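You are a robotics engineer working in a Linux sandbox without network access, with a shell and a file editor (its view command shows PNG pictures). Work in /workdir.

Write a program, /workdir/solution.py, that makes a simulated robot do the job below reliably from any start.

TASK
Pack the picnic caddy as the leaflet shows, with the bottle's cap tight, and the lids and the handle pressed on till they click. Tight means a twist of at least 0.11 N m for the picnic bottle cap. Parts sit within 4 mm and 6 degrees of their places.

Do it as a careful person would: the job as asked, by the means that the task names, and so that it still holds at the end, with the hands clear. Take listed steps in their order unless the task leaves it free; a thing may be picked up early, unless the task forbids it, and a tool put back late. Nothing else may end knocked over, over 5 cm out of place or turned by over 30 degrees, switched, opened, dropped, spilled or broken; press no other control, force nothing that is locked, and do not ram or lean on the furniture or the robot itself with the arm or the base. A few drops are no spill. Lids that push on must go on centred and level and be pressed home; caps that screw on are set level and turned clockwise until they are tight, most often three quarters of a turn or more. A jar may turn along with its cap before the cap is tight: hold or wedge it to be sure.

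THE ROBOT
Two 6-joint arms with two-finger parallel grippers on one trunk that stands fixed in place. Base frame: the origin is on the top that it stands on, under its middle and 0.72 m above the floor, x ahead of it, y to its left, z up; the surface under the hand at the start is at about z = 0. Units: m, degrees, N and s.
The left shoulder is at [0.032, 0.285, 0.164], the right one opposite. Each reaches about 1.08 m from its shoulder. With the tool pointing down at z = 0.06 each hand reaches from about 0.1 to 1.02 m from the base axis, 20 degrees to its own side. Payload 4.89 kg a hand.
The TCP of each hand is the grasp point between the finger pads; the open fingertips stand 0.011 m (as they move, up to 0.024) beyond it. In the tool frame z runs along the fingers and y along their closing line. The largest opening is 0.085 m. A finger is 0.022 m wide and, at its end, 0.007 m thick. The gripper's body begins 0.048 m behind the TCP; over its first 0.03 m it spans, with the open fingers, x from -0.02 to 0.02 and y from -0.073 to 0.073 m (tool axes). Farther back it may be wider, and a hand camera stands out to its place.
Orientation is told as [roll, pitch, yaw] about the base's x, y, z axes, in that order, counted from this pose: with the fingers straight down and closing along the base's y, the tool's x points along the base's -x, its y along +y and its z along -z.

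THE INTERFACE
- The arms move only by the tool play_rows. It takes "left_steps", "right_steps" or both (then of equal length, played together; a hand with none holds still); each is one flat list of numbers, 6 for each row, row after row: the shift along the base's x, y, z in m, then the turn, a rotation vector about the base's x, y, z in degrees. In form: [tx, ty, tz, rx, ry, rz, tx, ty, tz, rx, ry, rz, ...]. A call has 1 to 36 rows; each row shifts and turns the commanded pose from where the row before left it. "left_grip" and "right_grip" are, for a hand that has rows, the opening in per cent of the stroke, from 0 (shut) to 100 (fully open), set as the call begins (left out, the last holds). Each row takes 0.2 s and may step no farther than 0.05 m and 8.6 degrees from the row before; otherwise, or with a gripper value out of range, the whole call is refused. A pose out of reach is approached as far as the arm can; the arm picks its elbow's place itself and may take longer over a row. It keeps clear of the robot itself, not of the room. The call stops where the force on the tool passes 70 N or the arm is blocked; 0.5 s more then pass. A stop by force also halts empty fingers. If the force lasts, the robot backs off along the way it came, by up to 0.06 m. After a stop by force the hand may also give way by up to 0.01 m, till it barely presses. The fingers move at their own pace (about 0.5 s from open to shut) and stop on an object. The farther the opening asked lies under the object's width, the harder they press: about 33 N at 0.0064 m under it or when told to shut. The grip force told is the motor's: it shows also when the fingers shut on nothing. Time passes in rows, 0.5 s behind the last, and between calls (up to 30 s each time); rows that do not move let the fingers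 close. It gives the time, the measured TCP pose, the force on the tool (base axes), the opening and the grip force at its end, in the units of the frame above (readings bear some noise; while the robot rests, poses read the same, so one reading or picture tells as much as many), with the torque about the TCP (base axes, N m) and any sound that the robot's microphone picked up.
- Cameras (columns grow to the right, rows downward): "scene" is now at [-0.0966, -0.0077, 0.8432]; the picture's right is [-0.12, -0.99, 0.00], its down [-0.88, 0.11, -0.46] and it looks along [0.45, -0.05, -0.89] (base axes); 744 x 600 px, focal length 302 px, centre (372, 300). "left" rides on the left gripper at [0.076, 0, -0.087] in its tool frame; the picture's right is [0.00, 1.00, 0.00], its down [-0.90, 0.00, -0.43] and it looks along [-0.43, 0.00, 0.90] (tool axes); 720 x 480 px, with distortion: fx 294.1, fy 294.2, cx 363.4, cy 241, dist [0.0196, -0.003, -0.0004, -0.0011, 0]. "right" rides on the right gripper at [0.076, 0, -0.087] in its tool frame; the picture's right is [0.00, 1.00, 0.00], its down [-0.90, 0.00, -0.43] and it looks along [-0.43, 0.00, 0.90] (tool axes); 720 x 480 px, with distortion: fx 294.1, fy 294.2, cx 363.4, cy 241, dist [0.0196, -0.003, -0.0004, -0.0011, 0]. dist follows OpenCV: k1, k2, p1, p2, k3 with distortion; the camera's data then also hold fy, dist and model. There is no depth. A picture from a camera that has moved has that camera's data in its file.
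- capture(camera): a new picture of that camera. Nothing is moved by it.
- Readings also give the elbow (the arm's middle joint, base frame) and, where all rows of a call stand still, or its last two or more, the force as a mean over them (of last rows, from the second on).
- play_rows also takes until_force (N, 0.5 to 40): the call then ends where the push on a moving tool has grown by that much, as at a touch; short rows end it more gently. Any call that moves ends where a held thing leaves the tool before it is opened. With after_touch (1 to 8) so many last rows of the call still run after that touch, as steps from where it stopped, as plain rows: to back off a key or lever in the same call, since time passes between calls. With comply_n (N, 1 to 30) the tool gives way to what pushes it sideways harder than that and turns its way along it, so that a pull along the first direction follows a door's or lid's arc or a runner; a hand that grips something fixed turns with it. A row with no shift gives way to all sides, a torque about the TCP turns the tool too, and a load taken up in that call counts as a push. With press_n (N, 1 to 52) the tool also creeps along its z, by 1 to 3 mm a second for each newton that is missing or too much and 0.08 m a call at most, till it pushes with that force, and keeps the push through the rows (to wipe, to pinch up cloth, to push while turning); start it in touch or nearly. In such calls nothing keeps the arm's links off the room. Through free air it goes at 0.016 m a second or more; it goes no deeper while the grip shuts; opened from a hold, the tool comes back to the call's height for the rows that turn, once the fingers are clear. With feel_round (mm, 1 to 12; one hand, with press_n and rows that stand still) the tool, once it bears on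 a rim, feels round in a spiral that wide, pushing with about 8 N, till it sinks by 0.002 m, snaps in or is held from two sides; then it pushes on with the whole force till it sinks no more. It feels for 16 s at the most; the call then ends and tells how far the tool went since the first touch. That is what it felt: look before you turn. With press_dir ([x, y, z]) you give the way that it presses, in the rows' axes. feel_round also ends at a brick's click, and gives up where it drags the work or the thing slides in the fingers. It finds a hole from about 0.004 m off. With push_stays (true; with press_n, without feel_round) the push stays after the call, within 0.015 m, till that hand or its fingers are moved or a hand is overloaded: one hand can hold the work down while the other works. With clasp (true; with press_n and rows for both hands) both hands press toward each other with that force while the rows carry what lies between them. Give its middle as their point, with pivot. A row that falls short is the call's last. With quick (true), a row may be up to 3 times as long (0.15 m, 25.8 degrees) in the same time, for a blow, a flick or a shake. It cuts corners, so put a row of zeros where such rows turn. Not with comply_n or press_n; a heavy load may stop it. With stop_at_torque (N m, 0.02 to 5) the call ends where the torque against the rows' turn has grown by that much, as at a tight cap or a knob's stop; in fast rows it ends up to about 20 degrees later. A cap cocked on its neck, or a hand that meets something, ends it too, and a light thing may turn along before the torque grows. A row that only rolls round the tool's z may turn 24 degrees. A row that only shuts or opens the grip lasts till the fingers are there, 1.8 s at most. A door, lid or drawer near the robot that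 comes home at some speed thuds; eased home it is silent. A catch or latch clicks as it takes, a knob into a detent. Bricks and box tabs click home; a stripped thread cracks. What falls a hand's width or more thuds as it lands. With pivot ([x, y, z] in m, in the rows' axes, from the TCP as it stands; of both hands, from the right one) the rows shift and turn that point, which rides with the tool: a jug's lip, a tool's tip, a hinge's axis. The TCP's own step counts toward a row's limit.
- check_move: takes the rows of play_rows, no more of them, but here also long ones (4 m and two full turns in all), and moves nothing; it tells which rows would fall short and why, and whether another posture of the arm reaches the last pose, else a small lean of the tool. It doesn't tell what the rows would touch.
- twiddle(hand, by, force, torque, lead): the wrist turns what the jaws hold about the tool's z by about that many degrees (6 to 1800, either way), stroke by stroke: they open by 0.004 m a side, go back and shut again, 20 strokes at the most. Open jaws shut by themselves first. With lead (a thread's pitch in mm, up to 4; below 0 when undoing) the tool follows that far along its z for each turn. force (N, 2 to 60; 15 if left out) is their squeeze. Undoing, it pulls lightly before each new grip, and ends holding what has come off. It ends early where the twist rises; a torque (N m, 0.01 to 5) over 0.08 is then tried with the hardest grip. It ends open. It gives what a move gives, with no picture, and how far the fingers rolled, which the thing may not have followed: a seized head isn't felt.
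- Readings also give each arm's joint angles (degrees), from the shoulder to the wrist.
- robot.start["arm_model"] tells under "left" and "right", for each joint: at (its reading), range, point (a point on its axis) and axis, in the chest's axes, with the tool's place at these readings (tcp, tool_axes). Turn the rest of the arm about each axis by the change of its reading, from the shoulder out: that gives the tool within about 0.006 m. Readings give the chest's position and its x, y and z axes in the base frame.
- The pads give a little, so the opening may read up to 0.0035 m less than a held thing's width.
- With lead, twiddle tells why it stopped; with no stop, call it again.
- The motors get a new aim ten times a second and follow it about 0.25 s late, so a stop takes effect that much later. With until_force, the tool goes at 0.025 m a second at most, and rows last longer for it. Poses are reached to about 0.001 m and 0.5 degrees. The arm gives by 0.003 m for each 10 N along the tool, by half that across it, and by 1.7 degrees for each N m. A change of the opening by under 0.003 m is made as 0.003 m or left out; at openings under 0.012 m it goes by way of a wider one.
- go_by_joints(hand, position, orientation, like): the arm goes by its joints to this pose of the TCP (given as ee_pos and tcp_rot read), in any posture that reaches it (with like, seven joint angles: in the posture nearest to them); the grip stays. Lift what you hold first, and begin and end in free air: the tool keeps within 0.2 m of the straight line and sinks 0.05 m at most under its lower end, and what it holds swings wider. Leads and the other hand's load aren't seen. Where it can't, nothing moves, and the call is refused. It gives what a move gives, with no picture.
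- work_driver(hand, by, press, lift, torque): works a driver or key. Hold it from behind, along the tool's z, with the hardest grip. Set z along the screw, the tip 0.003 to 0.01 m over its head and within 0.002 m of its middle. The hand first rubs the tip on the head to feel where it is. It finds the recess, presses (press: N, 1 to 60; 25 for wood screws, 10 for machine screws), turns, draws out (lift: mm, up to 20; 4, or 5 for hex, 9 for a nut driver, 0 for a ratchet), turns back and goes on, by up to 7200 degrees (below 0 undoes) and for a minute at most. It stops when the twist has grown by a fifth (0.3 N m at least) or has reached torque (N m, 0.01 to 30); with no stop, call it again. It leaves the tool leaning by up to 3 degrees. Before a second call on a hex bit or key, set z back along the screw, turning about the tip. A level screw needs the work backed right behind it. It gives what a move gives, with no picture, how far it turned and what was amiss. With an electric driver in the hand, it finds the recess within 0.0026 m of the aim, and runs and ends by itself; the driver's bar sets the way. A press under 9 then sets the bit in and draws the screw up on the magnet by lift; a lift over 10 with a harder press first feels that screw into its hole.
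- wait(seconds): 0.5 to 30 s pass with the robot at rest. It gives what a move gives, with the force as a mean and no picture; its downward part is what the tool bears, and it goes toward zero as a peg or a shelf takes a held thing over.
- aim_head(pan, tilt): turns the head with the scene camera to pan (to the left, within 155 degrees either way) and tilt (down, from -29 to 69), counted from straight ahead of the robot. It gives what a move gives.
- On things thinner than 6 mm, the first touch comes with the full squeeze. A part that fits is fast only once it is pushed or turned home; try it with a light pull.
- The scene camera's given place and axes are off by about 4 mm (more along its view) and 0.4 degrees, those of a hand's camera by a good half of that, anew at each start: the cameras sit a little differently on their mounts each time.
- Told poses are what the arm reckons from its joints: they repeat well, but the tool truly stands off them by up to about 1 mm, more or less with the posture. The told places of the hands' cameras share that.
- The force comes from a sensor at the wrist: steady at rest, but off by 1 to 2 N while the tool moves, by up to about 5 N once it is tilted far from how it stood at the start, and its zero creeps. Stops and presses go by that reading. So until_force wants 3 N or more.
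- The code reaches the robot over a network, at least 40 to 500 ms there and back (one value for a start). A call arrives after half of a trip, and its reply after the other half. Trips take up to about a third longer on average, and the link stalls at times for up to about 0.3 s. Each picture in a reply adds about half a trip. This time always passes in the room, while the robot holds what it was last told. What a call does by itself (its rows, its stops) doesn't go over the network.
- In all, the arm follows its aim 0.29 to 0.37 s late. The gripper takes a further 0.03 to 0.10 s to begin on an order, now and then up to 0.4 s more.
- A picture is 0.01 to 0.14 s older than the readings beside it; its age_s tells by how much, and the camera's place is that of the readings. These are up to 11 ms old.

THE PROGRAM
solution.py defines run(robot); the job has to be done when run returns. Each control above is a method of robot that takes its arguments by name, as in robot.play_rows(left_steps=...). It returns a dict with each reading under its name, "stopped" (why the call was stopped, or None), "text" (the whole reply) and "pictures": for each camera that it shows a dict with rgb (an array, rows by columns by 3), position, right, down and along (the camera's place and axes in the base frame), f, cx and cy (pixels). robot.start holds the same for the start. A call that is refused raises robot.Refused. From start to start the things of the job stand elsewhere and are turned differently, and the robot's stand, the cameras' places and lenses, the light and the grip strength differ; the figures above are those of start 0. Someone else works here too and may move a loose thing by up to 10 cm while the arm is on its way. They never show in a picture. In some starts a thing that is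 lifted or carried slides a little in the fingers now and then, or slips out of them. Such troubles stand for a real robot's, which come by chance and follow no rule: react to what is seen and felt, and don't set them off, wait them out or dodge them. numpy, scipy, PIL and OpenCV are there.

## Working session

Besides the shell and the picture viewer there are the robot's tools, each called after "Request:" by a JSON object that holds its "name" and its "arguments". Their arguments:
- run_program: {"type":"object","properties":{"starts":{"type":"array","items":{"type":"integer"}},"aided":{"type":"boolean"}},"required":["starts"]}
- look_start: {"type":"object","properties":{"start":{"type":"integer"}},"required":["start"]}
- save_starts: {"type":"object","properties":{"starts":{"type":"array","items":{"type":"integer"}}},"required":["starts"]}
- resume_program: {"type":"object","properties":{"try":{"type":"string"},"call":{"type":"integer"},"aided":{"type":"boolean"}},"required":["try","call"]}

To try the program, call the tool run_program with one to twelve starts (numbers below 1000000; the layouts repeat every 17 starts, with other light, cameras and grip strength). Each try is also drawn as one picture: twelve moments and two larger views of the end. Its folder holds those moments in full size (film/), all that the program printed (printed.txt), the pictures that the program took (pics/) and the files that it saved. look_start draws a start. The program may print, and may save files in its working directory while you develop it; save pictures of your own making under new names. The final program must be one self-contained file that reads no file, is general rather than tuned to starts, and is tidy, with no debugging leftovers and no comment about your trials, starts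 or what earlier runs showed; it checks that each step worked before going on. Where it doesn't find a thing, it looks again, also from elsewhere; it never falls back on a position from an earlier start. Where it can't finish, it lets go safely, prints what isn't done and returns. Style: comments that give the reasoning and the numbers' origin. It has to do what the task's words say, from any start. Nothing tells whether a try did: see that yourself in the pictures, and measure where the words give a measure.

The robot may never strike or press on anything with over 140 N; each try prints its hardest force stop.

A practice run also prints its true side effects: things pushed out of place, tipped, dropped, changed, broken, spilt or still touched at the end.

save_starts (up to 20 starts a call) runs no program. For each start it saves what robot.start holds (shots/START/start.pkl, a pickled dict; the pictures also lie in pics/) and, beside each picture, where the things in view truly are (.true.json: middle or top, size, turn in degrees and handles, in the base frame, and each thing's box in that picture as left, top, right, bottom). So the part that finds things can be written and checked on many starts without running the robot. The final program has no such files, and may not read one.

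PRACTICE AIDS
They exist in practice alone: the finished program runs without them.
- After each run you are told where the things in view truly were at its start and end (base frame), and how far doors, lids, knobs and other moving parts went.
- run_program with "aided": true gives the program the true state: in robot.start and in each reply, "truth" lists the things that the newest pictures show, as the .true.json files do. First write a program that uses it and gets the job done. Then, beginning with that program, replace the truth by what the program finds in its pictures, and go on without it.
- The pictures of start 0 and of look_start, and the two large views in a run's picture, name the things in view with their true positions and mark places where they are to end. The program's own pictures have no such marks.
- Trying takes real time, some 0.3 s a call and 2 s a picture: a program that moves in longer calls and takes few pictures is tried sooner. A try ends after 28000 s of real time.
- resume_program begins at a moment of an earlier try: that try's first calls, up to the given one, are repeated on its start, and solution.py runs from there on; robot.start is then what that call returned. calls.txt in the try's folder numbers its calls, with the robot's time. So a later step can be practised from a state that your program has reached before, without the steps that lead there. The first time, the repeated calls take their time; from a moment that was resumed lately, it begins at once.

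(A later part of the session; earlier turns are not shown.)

```bash
cd /workdir && cat src/50_see.py src/60_find.py
```

```text
# ======================================================================================
# Pictures
# ======================================================================================
class Camera:
    """What is learnt about one hand's camera: its true seat on the mount and its colour cast."""

    def __init__(self):
        self.seat = np.eye(4)
        self.greys = []

    def balanced(self, rgb):
        """The picture scaled so that the grey table reads 1 in every channel."""
        sample = rgb[::6, ::6].reshape(-1, 3) + 1.0
        grey = sample[(sample.min(1) > 45) & (sample.max(1) < 1.35 * sample.min(1))]
        level = np.median(grey if len(grey) > 200 else sample, axis=0)
        if len(grey) > 200 or not self.greys:
            self.greys.append(level / level.mean())
        return (rgb / (np.median(self.greys, axis=0) * level.mean())).astype(np.float32)


# Colours as ranges of log(red / green) and log(green / blue), wide enough for shade and gloss.
COLOURS = {"green": ((-0.7, -0.04), (0.16, 2.5)), "orange": ((0.34, 2.5), (0.1, 2.5)),
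           "yellow": ((0.05, 0.42), (0.45, 2.5)), "cream": ((0.0, 0.24), (0.045, 0.3)),
           "olive": ((-0.5, 0.02), (0.14, 2.5)),
           "steel": ((-0.09, 0.07), (-0.1, 0.06)), "paper": ((-0.03, 0.14), (-0.04, 0.14))}
COLOUR_OF = {"caddy": "orange", "handle": "orange", "spoon": "yellow", "cap": "cream", "beaker": "cream",
             "leaflet": "paper", "fork": "olive", **dict.fromkeys(TUBS, "steel"),
             **dict.fromkeys(("bottle", "gift box") + LIDS, "green")}


class View:
    """A hand camera's picture, with all that is needed to lay a model over it."""

    def __init__(self, camera, picture, tool, opening, capsules):
        self.camera, self.lens = camera, picture
        axes = np.stack([picture["right"], picture["down"], picture["along"]], 1)
        self.told = frame(picture["position"], Rotation.from_matrix(axes).as_matrix())
        self.rgb = camera.balanced(picture["rgb"])
        self.size = np.array(self.rgb.shape[1::-1])
        self.cache = {}
        self.free_depth = self.paint_robot(tool, opening, capsules)

    @property
    def pose(self):
        return self.told @ self.camera.seat

    def project(self, points, pose=None):
        """Pixels and depths of points in the base frame (OpenCV's lens model)."""
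        pose = self.pose if pose is None else pose
        x, y, depth = np.moveaxis((points - pose[:3, 3]) @ pose[:3, :3], -1, 0)
        x, y = x / np.maximum(depth, 0.01), y / np.maximum(depth, 0.01)
        k1, k2, p1, p2, _ = self.lens["dist"]
        r2 = np.minimum(x * x + y * y, 3.0)  # far outside the picture the polynomial would fold back
        scale = 1 + r2 * (k1 + k2 * r2)
        column = self.lens["f"] * (x * scale + 2 * p1 * x * y + p2 * (r2 + 2 * x * x)) + self.lens["cx"]
        row = self.lens["fy"] * (y * scale + 2 * p2 * x * y + p1 * (r2 + 2 * y * y)) + self.lens["cy"]
        return np.stack([column, row], -1), depth

    def paint_robot(self, tool, opening, capsules):
        """For each pixel, how far the camera sees before the robot itself is in the way."""
        free = np.full(self.rgb.shape[:2], 9.0, np.float32)
        balls = [(*self.project(middle), radius) for ends, radius in capsules
                 for middle in np.linspace(*ends, int(np.linalg.norm(ends[1] - ends[0]) / 0.03) + 2)]
        for pixel, depth, radius in sorted(balls, key=lambda ball: -ball[1]):
            if depth > 0.1 and abs(pixel).max() < 1500:
                cv2.circle(free, pixel.astype(int), int(1.1 * self.lens["f"] * radius / depth), depth, -1)
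        pads, rest = gripper_boxes(opening)
        for box in pads + rest[:2] + [((-0.02, 0.02), (-0.075, 0.075), (-0.06, -0.048))]:
            corners = apply(tool, list(itertools.product(*box)))
            hull = cv2.convexHull(self.project(corners)[0].astype(np.int32))
            cv2.fillConvexPoly(free, hull, 0)
            cv2.polylines(free, [hull], True, 0, 7)  # a few pixels for what the boxes are off by
        free[:4], free[-4:], free[:, :4], free[:, -4:] = 0, 0, 0, 0
        return free

    def without(self, things):
        """This view with the known things blanked out, so that they cannot pass for others."""
        view = copy.copy(self)
        view.free_depth = self.free_depth.copy()
        for thing in things:
            for solid in thing.shape if thing.kind in COLOUR_OF else ():
                pixels, depths = self.project(apply(thing.pose, solid.skin()))
                if (depths > 0.03).any():
                    hull = cv2.convexHull(pixels[depths > 0.03].astype(np.int32))
                    cv2.fillConvexPoly(view.free_depth, hull, 0)
                    cv2.polylines(view.free_depth, [hull], True, 0, 5)
        return view

    def at(self, image, pixels):
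        column, row = np.moveaxis(np.clip(pixels + 0.5, 0, self.size - 1).astype(int), -1, 0)
        return image[row, column]

    def shows(self, pixels, depths):
        return (depths > 0.03) & (depths < self.at(self.free_depth, pixels))

    def coloured(self, kind, spread=0):
        """Where the picture has this kind of thing's colour within spread pixels, from 0 to 1."""
        key = COLOUR_OF[kind], spread
        if key not in self.cache:
            log = np.log(cv2.GaussianBlur(self.rgb, (0, 0), 1.0) + 0.04)  # the offset calms dark grain
            mask = cv2.inRange(-np.diff(log, axis=2), *np.array(COLOURS[key[0]]).T)
            mask = cv2.dilate(cv2.GaussianBlur(mask, (0, 0), 1.0), np.ones((2 * spread + 1,) * 2))
            self.cache[key] = (mask / 255).astype(np.float16)
        return self.cache[key]

    def edges(self, blur):
        """The edges' direction within about blur pixels, as the cosine and sine of twice the
        normal's angle. Their length saturates, so that a faint rim counts like a bold one."""
        if blur not in self.cache:
            smooth = cv2.GaussianBlur(self.rgb, (0, 0), 0.7)
            across, down = (cv2.Sobel(smooth, -1, *order, scale=1 / 8) for order in ((1, 0), (0, 1)))
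            xx, yy, xy = (cv2.GaussianBlur((a * b).mean(2), (0, 0), blur)
                          for a, b in ((across, across), (down, down), (across, down)))
            grain = 3 * np.median(xx + yy) + 1e-4
            self.cache[blur] = (np.dstack([xx - yy, 2 * xy]) / (xx + yy + grain)[..., None]).astype(np.float16)
        return self.cache[blur]


# ======================================================================================
# Laying a thing's outline over the pictures
# ======================================================================================
def ring_edge(middle, radius, cap, count, hollow=False):
    """Rows (point, tangent, the normals of the two faces that meet) along a round edge."""
    angles = 2 * np.pi * (np.arange(count) + 0.5) / count
    out = np.stack([np.cos(angles), np.sin(angles), 0 * angles], 1)
    return np.stack([middle + radius * out, np.cross(UP, out), cap + 0 * out, -out if hollow else out], 1)


def straight_edge(start, end, first, second):
    """The same along a straight edge; its corners are left out."""
    length = np.linalg.norm(end - start)
    count = int(np.clip(length / 0.005, min(length / 0.0015, 3), 14))
    points = start + (end - start) * (np.arange(count)[:, None] + 0.7) / (count + 0.4)
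    return np.stack([points, *(unit(v) + 0 * points for v in (end - start, first, second))], 1)


def square_edges(solid, middle=(0, 0, 0), hollow=False):
    """The edges of a square solid: up its corners and round its two ends. Of a hole, its mouth."""
    signs = np.array([[1, 1], [-1, 1], [-1, -1], [1, -1]])
    corners = middle + solid.offset + np.array([np.c_[signs * (x, y), np.full(4, z)]
                                                for x, y, z in zip(solid.half_x, solid.half_y, solid.z)])
    following = np.roll(corners, -1, axis=1)
    faces = np.cross(following[:-1] - corners[:-1], corners[1:] - corners[:-1]) * (-1 if hollow else 1)
    edges = [straight_edge(corners[-1, i], following[-1, i], UP, faces[-1, i]) for i in range(4)]
    if not hollow:
        edges += [straight_edge(corners[0, i], following[0, i], -UP, faces[0, i]) for i in range(4)]
        edges += [straight_edge(corners[level, i], corners[level + 1, i], faces[level, i - 1], faces[level, i])
                  for level in range(len(faces)) for i in range(4)]
    return edges


RIM_INSIDE = {"beaker": 0.0243, "bottle": 0.0135}  # radii of the mouths that have a broad rim


@functools.cache
def sharp_edges(kind):
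    edges = []
    for solid in SHAPES[kind]:
        if solid.is_round:
            edges += [ring_edge(solid.z[0] * UP, solid.half_x[0], -UP, 20)]
            if solid is SHAPES[kind][-1]:
                edges += [ring_edge(solid.z[-1] * UP, solid.half_x[-1], UP, 48)]
        elif isinstance(solid, Solid):
            edges += square_edges(solid)
    if kind in RIM_INSIDE:
        edges += [ring_edge(SHAPES[kind][-1].z[-1] * UP, RIM_INSIDE[kind], UP, 32, hollow=True)]
    if kind == "caddy":
        for x, y, radius in WELLS.values():
            edges += [ring_edge([x * MM, y * MM, CADDY_TOP], radius * MM, UP, 32, hollow=True)]
        for x, y, half_x, half_y in SLOTS.values():
            edges += square_edges(block(half_x, half_y, -1, 0), [x * MM, y * MM, CADDY_TOP], hollow=True)
    return np.concatenate(edges)


def outline(kind, eyes, step=1):
    """A thing's edges as seen from eyes (N x 3, in its own frame): points, tangents, directions
    into the thing (N x S x 3 each) and whether each faces the eye."""
    point, tangent, first, second = sharp_edges(kind)[::step].transpose(1, 0, 2)
    sight = eyes[:, None] - point
    faces = np.array([(sight * first).sum(-1), (sight * second).sum(-1)]) > 0
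    # The edges of a flat part lie too close together to be told apart, but for its contour.
    facing = faces[0] ^ faces[1] if kind in FLAT else faces[0] | faces[1]
    pieces = [(point + 0 * sight, tangent + 0 * sight, -first - second + 0 * sight, facing)]
    for solid in SHAPES[kind]:  # round sides have their edges where the line of sight grazes them
        if isinstance(solid, Loop):
            line, tangent = (np.tile(values[::step], (2, 1)) for values in (solid.line, solid.tangents))
            across = np.cross(tangent, unit(eyes[:, None] - line)) * np.repeat([1, -1], len(line) // 2)[:, None]
            out = unit(across)
            pieces.append((line + solid.radius * out, tangent + 0 * out, -out, np.linalg.norm(across, axis=-1) > 0.3))
        elif solid.is_round:
            count = max(int(np.ptp(solid.z) / 0.007 / step), 1)
            z = np.tile(solid.z[0] + np.ptp(solid.z) * (np.arange(count) + 0.5) / count, 2)
            radius = np.interp(z, solid.z, solid.half_x)
            slope = (np.interp(z + 1e-5, solid.z, solid.half_x) - radius) / 1e-5
            cosine = (radius + slope * (eyes[:, 2:] - z)) / np.maximum(np.hypot(eyes[:, :1], eyes[:, 1:2]), 1e-6)
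            angle = np.arctan2(eyes[:, 1:2], eyes[:, :1]) + np.repeat([1, -1], count) * np.arccos(cosine.clip(-1, 1))
            out = np.stack([np.cos(angle), np.sin(angle), 0 * angle], -1)
            pieces.append((radius[:, None] * out + z[:, None] * UP, slope[:, None] * out + UP, -out, abs(cosine) < 0.9))
    return [np.concatenate(part, axis=1) for part in zip(*pieces)]


def drawn(view, kind, poses, step=1):
    """The outline of a thing at each of the poses in a view: its points in the thing's frame,
    their pixels, the outward normals in the picture and whether each can show."""
    eyes = ((view.pose[:3, 3] - poses[:, :3, 3])[:, None] @ poses[:, :3, :3])[:, 0]
    points, tangents, inward, facing = outline(kind, eyes, step)
    pixels, depths = view.project(carried(poses, points))
    along = unit(view.project(carried(poses, points + 1e-4 * tangents))[0] - pixels)
    # Seen from the eye, the thing lies on this side of its edge.
    side = np.sign((np.cross(points - eyes[:, None], tangents) * inward).sum(-1))
    normals = side[..., None] * np.stack([along[..., 1], -along[..., 0]], -1)
    return points, pixels, normals, facing & view.shows(pixels, depths)


def rough_scores(kind, poses, views, blur, step):
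    """For many poses, the share of the outline that has an edge nearby and the colour within."""
    hits, counts = np.zeros(len(poses)), np.zeros(len(poses))
    for view in views:
        pixels, depths = view.project(carried(poses, [[0, 0, SHAPES[kind][-1].z[-1] / 2]])[:, 0])
        framed = np.flatnonzero((depths > 0.05) & (depths < 0.75) & (abs(pixels / view.size - 0.5) < 0.6).all(1))
        for batch in np.array_split(framed, len(framed) // 3000 + 1):
            _, pixels, normals, seen = drawn(view, kind, poses[batch], step)
            x, y = np.moveaxis(normals, -1, 0)
            edge = view.at(view.edges(blur), pixels)
            match = (edge[..., 0] * (x * x - y * y) + edge[..., 1] * 2 * x * y).clip(-0.3, 1)
            hits[batch] += (seen * match * view.at(view.coloured(kind, blur), pixels - blur * normals)).sum(1)
            counts[batch] += seen.sum(1)
    return hits / (counts + 40 / step)  # the added count keeps a glimpse from scoring high


def hidden(points, eye, things):
    """Whether the line of sight to each point passes through one of the things."""
    reach = np.r_[0.003, 0.006, np.arange(0.01, 0.1, 0.005), np.arange(0.1, 0.4, 0.01)]
    sight = eye - points
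    rays = points[:, None] + np.minimum(reach, np.linalg.norm(sight, axis=1)[:, None])[..., None] * unit(sight)[:, None]
    return np.any([(thing.distance(rays, 0.0) < -0.0006).any(1) for thing in things], axis=0)


def find_edges(view, kind, pixels, normals, reach):
    """Looks along each normal, up to reach pixels, for an edge with the thing's colour within.
    Gives how far out it lies and how sure it is (0 to 1)."""
    offsets = np.arange(-reach - 1, reach + 1.1, 0.5)
    line = pixels[:, None] + offsets[:, None] * normals[:, None]
    beside = normals[:, None, ::-1] * [1, -1]
    profile = np.mean([cv2.remap(view.rgb, (line + side * beside).astype(np.float32), None, cv2.INTER_CUBIC)
                       for side in (-1, 0, 1)], axis=0)
    slope = np.sqrt(((profile[:, 2:] - profile[:, :-2]) ** 2).mean(2))
    before, here, after = slope[:, :-2], slope[:, 1:-1], slope[:, 2:]
    offsets = offsets[2:-2]
    colour, beyond = (view.at(view.coloured(kind), line[:, 2:-2] + side * normals[:, None]) for side in (-1.5, 1.5))
    if kind in FLAT:  # its other side is within reach too; there the colour lies beyond the edge
        colour = colour * (colour >= beyond)
    # A step of 5 % of the table's brightness in one pixel stands well clear of the grain.
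    sure = (here >= before) & (here > after)
    sure = sure * here ** 2 / (here ** 2 + 0.035 ** 2) * np.minimum(0.15 + 1.5 * colour, 1)
    best = (sure * here ** 0.3 * np.exp(-0.5 * (offsets / reach) ** 2)).argmax(1)
    before, here, after, sure = (values[np.arange(len(best)), best] for values in (before, here, after, sure))
    return offsets[best] + 0.25 * ((after - before) / np.maximum(2 * here - before - after, 1e-9)).clip(-1, 1), sure


def nudge(change):
    """A small change of pose from shifts in mm and turns in degrees."""
    return frame(change[:3] * MM, Rotation.from_rotvec(change[3:], degrees=True).as_matrix())


SEAT_DOUBT = np.array([2.5, 2.5, 2.5, 0.3, 0.3, 0.3])  # mm and degrees, as the task tells


def fit(thing, views, things, doubt, reaches=(4, 2, 1.5), basis=None, calibrate=False):
    """The pose, near the thing's own, at which its outline lies best on the edges in the views.
    Doubt tells how far it may be off (mm, degrees) along and about the axes of the basis, its own
    by default. With calibrate, the seat of the views' camera is fitted too. Also gives the share
    of the visible outline that then lies on an edge, and the number of visible points."""
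    basis = thing.pose if basis is None else basis
    within = np.linalg.inv(basis) @ thing.pose
    doubt = np.r_[doubt, SEAT_DOUBT * calibrate]
    free = np.flatnonzero(doubt)
    change = np.zeros(12)
    others = [other for other in things if other is not thing]

    def pose_of(change):
        return basis @ nudge(change[:6]) @ within

    def misses(change):
        pose, seat = pose_of(change), nudge(change[6:])
        return np.concatenate([((view.project(apply(pose, points), view.pose @ seat)[0] - found) * normals).sum(1)
                               for view, points, normals, found, _ in matches])

    for reach in reaches:
        pose, matches = pose_of(change), []
        for view in views:
            points, _, normals, seen = (part[0] for part in drawn(view, thing.kind, pose[None]))
            if seen.sum() >= 4:
                seen[seen] = ~hidden(apply(pose, points[seen]), view.pose[:3, 3], others + [Thing(thing.kind, pose)])
            if seen.sum() >= 4:
                pixels = view.project(apply(pose, points[seen]), view.pose @ nudge(change[6:]))[0]
                offsets, sure = find_edges(view, thing.kind, pixels, normals[seen], reach)
                matches.append((view, points[seen], normals[seen], pixels + offsets[:, None] * normals[seen], sure))
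        if not matches:
            return thing.pose, 0.0, 0
        sure = np.concatenate([match[-1] for match in matches])
        miss = misses(change)
        slopes = np.stack([(misses(change + 0.01 * np.eye(12)[i]) - miss) / 0.01 for i in free], 1)
        step = np.zeros(len(free))
        for scale in np.geomspace(reach, reach / 4, 5):  # stray edges lose their weight by and by
            weights = sure / (1 + ((miss + slopes @ step) / scale) ** 2) ** 2
            prior = doubt[free] ** -2.0
            step = -np.linalg.solve(slopes.T * weights @ slopes + np.diag(prior),
                                    slopes.T * weights @ miss + prior * change[free])
        change[free] += step
    share = (sure * np.exp(-0.5 * (misses(change) / 0.8) ** 2)).mean()
    if calibrate:
        views[0].camera.seat = views[0].camera.seat @ nudge(change[6:])
    return pose_of(change), share, len(sure)


# ======================================================================================
# Finding things on the table
# ======================================================================================
TABLE = np.array([[-0.1, -0.9], [0.85, 0.9]])  # corners of what the arms can reach and see
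RACK_FLOOR = 0.005  # flat parts stand so high in their racks


def resting_pose(kind, lying):
    """The pose of a thing that stands or lies with its middle over the origin."""
    thing = Thing(kind, np.eye(4))
    if not lying:
        return frame(RACK_FLOOR * UP * (kind in FLAT))
    axes = rot_y(90) @ rot_z(90)
    return frame(-(thing.skin @ axes[2]).min() * UP - thing.height / 2 * axes[:, 2], axes)


def placed(rest, spots):
    """The resting pose at each of the spots (x, y, yaw)."""
    poses = np.tile(np.eye(4), (len(spots), 1, 1))
    poses[:, :3, :3] = Rotation.from_euler("z", spots[:, 2:], degrees=True).as_matrix()
    poses[:, :2, 3] = spots[:, :2]
    return poses @ rest


def rack_of(part):
    return Thing("rack", frame(part.pose[:3, 3] * [1, 1, 0], rot_z(yaw_of(part.pose))))


def settle(thing, views, things, reaches=(4, 2, 1.5)):
    """Fits a thing that rests on the table or, with some play, in its rack."""
    lying = lean_of(thing.pose) > 45
    if thing.kind in FLAT and not lying:
        # A single view is that of the hand about to take it, edge on: it tells nothing sideways.
        sideways = 6.0 if len(views) > 1 else 0.0
        return fit(thing, views, things + [rack_of(thing)], [sideways, 4, 0, 1.5, sideways / 8, 3], reaches)
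    turn = 0.0 if thing.is_round and not lying else 6.0
    return fit(thing, views, things, [6, 6, 0, 0, 0, turn], reaches, frame(thing.middle))


def candidates(kind, lying, views, things, region):
    """Where in the region a thing of this kind may rest, as (score, thing), from a coarse grid
    of spots, a finer one round the best of these and a fit at the best of those."""
    rest = resting_pose(kind, lying)
    model = Thing(kind, rest)
    step = np.clip(model.bound / 9, 0.007, 0.02)
    grid = np.stack(np.meshgrid(*(np.arange(low, high, step) for low, high in region.T)), -1).reshape(-1, 2)
    middles = np.c_[grid, np.full(len(grid), model.middle[2])]
    votes, seen = np.zeros(len(grid)), np.zeros(len(grid))
    for view in views:
        pixels, depths = view.project(middles)
        shows = view.shows(pixels, depths) & (depths < 0.75)
        votes += shows * view.at(view.coloured(kind, 4), pixels)
        seen += shows
    free = np.all([thing.distance(middles) > 0.008 for thing in things if thing.kind != "rack"] + [seen > 0], axis=0)
    grid = grid[free & (votes > 0.55 * seen)]
    if len(grid) == 0:
        return []
    turning = lying or not model.is_round
    extent = np.linalg.norm(apply(rest, model.skin)[:, :2], axis=1).max()
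    turn = min(np.degrees(step / extent), 20) if turning else 360.0
    # Of a part that looks the same from behind, the side toward the robot is taken as its front.
    yaws = np.arange(-180, 180 if lying or kind == "caddy" else 0, turn)
    spots = np.array([(x, y, yaw) for x, y in grid for yaw in yaws])
    blur = 3 if step < 0.012 else 6
    spots = spots[np.argsort(-rough_scores(kind, placed(rest, spots), views, blur, 4))[:120]]
    around = np.array(list(itertools.product((-1, 0, 1), (-1, 0, 1), (-1, 0, 1) if turning else (0,))))
    spots = (spots[:, None] + around * [step, step, turn] / 3).reshape(-1, 3)
    scores = rough_scores(kind, placed(rest, spots), views, blur // 2 + 1, 2)
    found = []
    while len(found) < 5 and scores.max() > 0.15:
        best = spots[scores.argmax()]
        thing = Thing(kind, placed(rest, best[None])[0])
        thing.pose, share, count = settle(thing, views, things, reaches=(blur + 2, 3, 2, 1.5))
        found.append((share * count / (count + 0.5 * len(sharp_edges(kind))), thing))
        scores[(np.linalg.norm(spots[:, :2] - best[:2], axis=1) < 0.02) & (abs(wrap(spots[:, 2] - best[2])) < 90)] = 0
    return found


def overlap(first, second):
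    points = np.vstack([apply(first.pose, first.skin), first.middle])
    return second.distance(points).min() < -0.003 or first.distance(second.middle[None]).min() < 0


# Things that can be taken for one another compete; the boldest come first and explain away
# edges that would mislead the search for the faint steel tubs.
RIVALS = [("caddy",), ("gift box",), ("leaflet",), ("bottle",), ("handle",), ("spoon",), ("fork",),
          ("beaker", "cap"), LIDS, TUBS]
LEAST_SCORE = 0.3


def search(wanted, views, things, lying=False, region=TABLE):
    """Looks for things of the wanted kinds (a list, with repeats) and gives those it finds."""
    wanted, found = list(wanted), []
    for kinds in RIVALS:
        if not set(kinds) & set(wanted):
            continue
        rest = [view.without(things + found) for view in views]
        offers = [offer for kind in kinds if kind in wanted
                  for offer in candidates(kind, lying, rest, things + found, region)]
        if DEBUG: DEBUG(offers)
        for score, thing in sorted(offers, key=lambda offer: -offer[0]):
            solid = [other for other in things + found if other.kind != "rack"]
            if score > LEAST_SCORE and thing.kind in wanted and not any(overlap(thing, other) for other in solid):
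                wanted.remove(thing.kind)
                found.append(thing)
    return found
DEBUG=None
```

```bash
cd /workdir && cat src/70_arms.py src/80_table.py
```

```text
# ======================================================================================
# Driving the robot
# ======================================================================================
class Setback(Exception):
    """Something went otherwise than planned; the step is begun afresh from what is then seen."""


class Arms:
    """The robot's controls in terms of poses and paths, with its latest readings."""

    def __init__(self, robot):
        self.robot, self.readings = robot, robot.start
        self.cameras = {hand: Camera() for hand in HANDS}
        self.aims = {}  # the commanded poses, where they are known

    def call(self, control, **arguments):
        self.readings = getattr(self.robot, control)(**arguments)
        return self.readings

    def joints(self, hand):
        return np.delete(self.readings[hand + "_joint angles"], 2)  # the third reading is a dummy

    def tool(self, hand):
        turn = Rotation.from_euler("xyz", self.readings[hand + "_tcp_rot"], degrees=True)
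        return frame(self.readings[hand + "_ee_pos"], turn.as_matrix() @ TOOL_DOWN)

    def opening(self, hand):
        return self.readings[hand + "_grip_width"]

    def capsules(self, hand):
        """The rest of the robot, as it now stands in this hand's way."""
        return POST + arm_capsules(OTHER[hand], self.joints(OTHER[hand]))

    def rows(self, hand, rows, opening=None, **options):
        """Plays rows of steps and tells why they were stopped, if they were."""
        self.aims.pop(hand, None)
        if opening is not None:
            options[hand + "_grip"] = float(np.clip(100 * opening / STROKE, 0, 100))
        reply = self.call("play_rows", **{hand + "_steps": np.ravel(rows).tolist()}, **options)
        return reply["stopped"] or ("out of reach" if "out of reach" in reply["text"] else None)

    def through(self, hand, poses, opening=None, **options):
        """Takes the tool through the poses, one a row, and lets it come to rest. Rows count from
        the commanded pose, which friction keeps the measured one up to 0.7 mm away from."""
        for batch in np.array_split(poses, np.arange(35, len(poses), 35)):
            stops = np.array([self.aims.get(hand, self.tool(hand)), *batch, batch[-1]])
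            turns = Rotation.from_matrix(stops[1:, :3, :3] @ stops[:-1, :3, :3].transpose(0, 2, 1))
            stopped = self.rows(hand, np.c_[np.diff(stops[:, :3, 3], axis=0), turns.as_rotvec(degrees=True)],
                                opening, **options)
            if stopped:
                return stopped
            # The commanded pose is not told, and stops and presses shift it. So the reckoning of
            # it is drawn toward the measured pose after each move long enough to break friction.
            miss = (self.tool(hand) - stops[-1])[:3, 3]
            moved = np.linalg.norm((stops[-1] - stops[0])[:3, 3]) > 0.004
            self.aims[hand] = shifted(stops[-1], miss * (1 if np.linalg.norm(miss) > 0.002 else 0.5 * moved))
        log('     off',miss*1000)
        return None

    def straight(self, hand, goal, step=0.012, opening=None, **options):
        """Takes the tool to the goal in a straight line, in steps of at most that length."""
        start = self.tool(hand)
        shift, turn = goal[:3, 3] - start[:3, 3], Rotation.from_matrix(goal[:3, :3] @ start[:3, :3].T)
        count = int(max(np.linalg.norm(shift) / step, np.degrees(turn.magnitude()) / 3)) + 1
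        poses = [frame(start[:3, 3] + share * shift, (turn ** share).as_matrix() @ start[:3, :3])
                 for share in np.arange(1, count + 1) / count]
        return self.through(hand, poses, opening, **options)

    def follow(self, sweep, path):
        """Plays a path of joint angles: at 0.2 m/s in the open, and down to a third of that where
        room is tight, because the arm lags behind its rows and so cuts corners."""
        if abs(path[-1] - path[0]).max() < 0.5:
            return
        poses = arm_chain(sweep.hand, path)[0]
        turns = Rotation.from_matrix(poses[1:, :3, :3] @ poses[:-1, :3, :3].transpose(0, 2, 1)).magnitude()
        rows = np.max([np.linalg.norm(np.diff(poses[:, :3, 3], axis=0), axis=1) / 0.04, np.degrees(turns) / 7,
                       abs(np.diff(path, axis=0)).max(1) / 9], axis=0)
        tight = 1 - sweep.slack(path).min(1).clip(0) / sweep.AMPLE
        clock = np.r_[0, np.cumsum(rows * (1 + tight[1:] + tight[:-1]))]
        middles = np.arange(np.ceil(clock[-1]) + 2) + 0.5
        ticks = np.cumsum(np.minimum(np.minimum(middles, middles[::-1]) / 2, 1))  # eased over two rows at each end
        ticks *= clock[-1] / ticks[-1]
        joints = np.stack([np.interp(ticks, clock, angles) for angles in path.T], 1)
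        stopped = self.through(sweep.hand, arm_chain(sweep.hand, joints)[0])
        if stopped:
            raise Setback(f"the {sweep.hand} arm was stopped on its way: {stopped}")

    def set_opening(self, hand, opening):
        self.through(hand, [self.aims.get(hand, self.tool(hand))], opening)

    def press(self, hand, force, rows, **options):
        """Plays rows while pushing straight down. The push works by a commanded pose that lies
        deeper than the tool, by the told 0.3 mm a newton; it stays there for the next move."""
        stopped = self.rows(hand, rows, press_n=force, press_dir=[0, 0, -1], **options)
        if not stopped:
            self.aims[hand] = shifted(self.tool(hand), -0.0003 * force * UP)
        return stopped

    def look(self, hand):
        picture = self.robot.capture(camera=hand)["pictures"][hand]
        own = arm_capsules(hand, self.joints(hand))[:4]
        return View(self.cameras[hand], picture, self.tool(hand), self.opening(hand), self.capsules(hand) + own)


# ======================================================================================
# Keeping track of what is on the table
# ======================================================================================
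PARTS = ["bottle", "cap", "beaker", "beaker", "spoon", "fork", *TUBS, *LIDS, "handle"]  # in the leaflet's order
TALL = ["caddy", "gift box", "leaflet", "bottle", "handle", "spoon", "fork"]
NEEDED = ["caddy"] + PARTS
LEAST_SHARE = 0.25  # of an outline, so much lies on edges where the thing truly is, and far less elsewhere
LOOKOUT = 0.37  # a hand so high clears the leaflet, the tallest thing, by 0.09 m


class Table:
    """Where the things are, as far as the cameras have shown, and how to get about among them."""

    def __init__(self, arms):
        self.arms = arms
        self.loose = []  # whatever stands by itself
        self.packed = {}  # part: its pose in the caddy's frame
        self.fixtures = []  # racks and the wall
        self.hints = []  # where lost things were last
        self.hold = None  # the part in a hand, if any

    @property
    def things(self):
        return self.loose + list(self.packed) + self.fixtures

    @property
    def caddy(self):
        return next((thing for thing in self.loose if thing.kind == "caddy"), None)

    def move_caddy(self, pose):
        self.caddy.pose = pose
        for part, seat in self.packed.items():
            part.pose = pose @ seat

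    def missing(self, kinds):
        """Those of the kinds, with their repeats, that are not accounted for."""
        known = collections.Counter(thing.kind for thing in self.things)
        return list((collections.Counter(kinds) - known).elements())

    def sweep(self, hand):
        """The judge of this hand's postures, with the part that it may hold."""
        load = self.hold.part if self.hold and self.hold.hand == hand else None
        skin = None if load is None else apply(self.hold.within, load.skin)
        things = [thing for thing in self.things if thing is not load]
        return Sweep(hand, things, self.arms.capsules(hand), self.arms.opening(hand), skin)

    def go(self, hand, joints):
        """Moves the arm to these joint angles if there is a free way, and tells whether it did."""
        sweep = self.sweep(hand)
        if not np.isfinite(sweep.strain([joints])[0]):
            return False
        path = sweep.route(self.arms.joints(hand), joints, DETOURS)
        if path is None:
            return False
        try:
            self.arms.follow(sweep, path)
        finally:
            if self.hold:
                self.hold.track()
        return True

    def park(self, hand):
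        """Folds the arm up out of the way, turned outward if there is room for its shoulder."""
        turn, roll = self.arms.joints(hand)[[0, 5]]
        return any(self.go(hand, posture(to, PARK_REACH, PARK_HEIGHT, roll))
                   for to in (min(turn, -20), min(turn, 0), turn))

    def look_round(self, hand, turn, reach, rolls):
        """Views from the lookout height, with the wrist rolled to each of these angles."""
        if abs(self.arms.joints(hand)[5] - rolls[-1]) < abs(self.arms.joints(hand)[5] - rolls[0]):
            rolls = rolls[::-1]
        return [self.arms.look(hand) for roll in rolls if self.go(hand, posture(turn, reach, LOOKOUT, roll))]

    def look_over(self, hand, spot, heights):
        """Views of a spot from above, from as many sides as there are heights."""
        base = (ARM_BASE * MIRROR[hand])[:2]
        away = spot[:2] - base
        spot = base + unit(away) * np.clip(np.linalg.norm(away), 0.3, 0.72)
        rolls = np.linspace(-120, 120, len(heights)) * (1 if self.arms.joints(hand)[5] < 0 else -1)
        views = []
        for height, roll in zip(heights, rolls):
            for z in (height, max(height + 0.1, LOOKOUT)):
                joints, reachable = solve_joints(hand, frame([*spot, z], TOOL_DOWN))
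                if reachable[0] and self.go(hand, np.r_[joints[0, :5], roll]):
                    views.append(self.arms.look(hand))
                    break
        return views

    def take_in(self, kinds, views, region=TABLE):
        """Adds what the views show of the missing things of these kinds."""
        for lying in (False, True):
            wanted = [kind for kind in self.missing(kinds) if not lying or kind in PARTS]
            for thing in search(wanted, views, self.things, lying, region):
                self.loose.append(thing)
                if thing.kind in FLAT and not lying:
                    self.fixtures.append(rack_of(thing))

    def lose(self, thing, reason):
        """Gives up a thing's place; the search for it will begin where it was last."""
        self.hints.append(thing.middle)
        self.packed.pop(thing, None)
        self.loose = [other for other in self.loose if other is not thing]
        return Setback(f"the {thing.kind} {reason}")

    def see_again(self, view, part):
        """Corrects a part's pose from a close view."""
        if part in self.packed:
            self.see_caddy(view)
            doubt = [1.5, 1.5, 0.3, 0.2, 0.2, 0] if part.is_round else [0.3, 0.3, 0.3, 1.5, 0.3, 1]
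            pose, share, _ = fit(part, [view], self.things, doubt, (5, 3, 2, 1.5))
            self.packed[part] = np.linalg.inv(self.caddy.pose) @ pose
        else:
            pose, share, _ = settle(part, [view], self.things, (10, 6, 3, 2, 1.5))
        if share < LEAST_SHARE:
            raise self.lose(part, "is not where it was")
        part.pose = pose

    def see_caddy(self, view):
        pose, share, _ = fit(self.caddy, [view], self.things, [3, 3, 0.5, 0, 0, 1.5], (8, 5, 3, 2, 1.5))
        if share < 0.4:
            raise self.lose(self.caddy, "is not where it was")
        self.move_caddy(pose)

    def find_lost(self):
        """Looks for the things whose places were given up, first round where they were last."""
        views = []
        while self.hints and self.missing(NEEDED):
            spot = self.hints.pop()
            for hand in sorted(HANDS, key=lambda hand: np.linalg.norm(self.arms.tool(hand)[:3, 3] - spot)):
                if self.missing(NEEDED):
                    views += self.look_over(hand, spot, (0.25, 0.3, 0.25))
                    self.take_in(NEEDED, views, spot[:2] + np.array([[-0.25], [0.25]]))
        self.hints = []
        self.look_further(NEEDED, views)
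        if self.missing(NEEDED):
            raise Setback("cannot find the " + ", the ".join(self.missing(NEEDED)))
        self.move_caddy(self.caddy.pose)

    def first_survey(self):
        """Finds the tall things, learns how each camera sits, then finds all the rest."""
        for hand in HANDS:
            tool = self.arms.tool(hand)
            self.arms.straight(hand, shifted(tool, max(LOOKOUT - tool[2, 3], 0) * UP), 0.03, STROKE)
        # A swinging shoulder would knock the bottle or the cutlery over, so the arms keep their
        # first joint still until it is known where those stand.
        views = [view for hand in HANDS
                 for view in self.look_round(hand, self.arms.joints(hand)[0], 0.36, (-150, -50, 50, 150))]
        self.take_in(TALL, views)
        views += self.look_further(["caddy", "leaflet", "bottle", "spoon", "fork"], views)
        if self.caddy is None:
            raise Setback("the caddy is nowhere to be seen")
        for hand in sorted(HANDS, key=lambda hand: -self.arms.joints(hand)[0]):
            close = self.look_over(hand, self.caddy.middle, (0.14, 0.28, 0.2))
            own = [view for view in views if view.camera is self.arms.cameras[hand]] + close
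            self.caddy.pose = fit(self.caddy, own, self.things, [3, 3, 0, 0, 0, 1], (8, 5, 3, 2, 1.5, 1.5),
                                  calibrate=True)[0]
            views += close + self.look_round(hand, 0, 0.36, (-130, 0, 130))
        self.loose, self.fixtures = [], []
        self.take_in(TALL + PARTS[1:4] + PARTS[6:12], views)
        self.look_further(["caddy", "leaflet"] + PARTS, views)
        back = max(apply(thing.pose, thing.skin)[:, 0].max() for thing in self.things)
        self.fixtures.append(Thing("wall", frame([back + 0.02, 0, 0])))  # it is no nearer than this

    def look_further(self, kinds, views=()):
        """Looks from one place after another, those first that swing a shoulder least, until
        nothing of these kinds is missing. Gives the new views."""
        stations = [(hand, turn, reach) for hand in HANDS
                    for turn, reach in ((0, 0.36), (35, 0.4), (-35, 0.4), (10, 0.62), (-75, 0.36))]
        new = []
        while stations and self.missing(kinds):
            hand, turn, reach = min(stations, key=lambda at: abs(at[1] - self.arms.joints(at[0])[0]) + abs(at[1]) / 2)
            stations.remove((hand, turn, reach))
            more = self.look_round(hand, turn, reach, (-150, -50, 50, 150))
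            if more:
                new += more
                self.take_in(kinds, [*views, *new])
        return new
```

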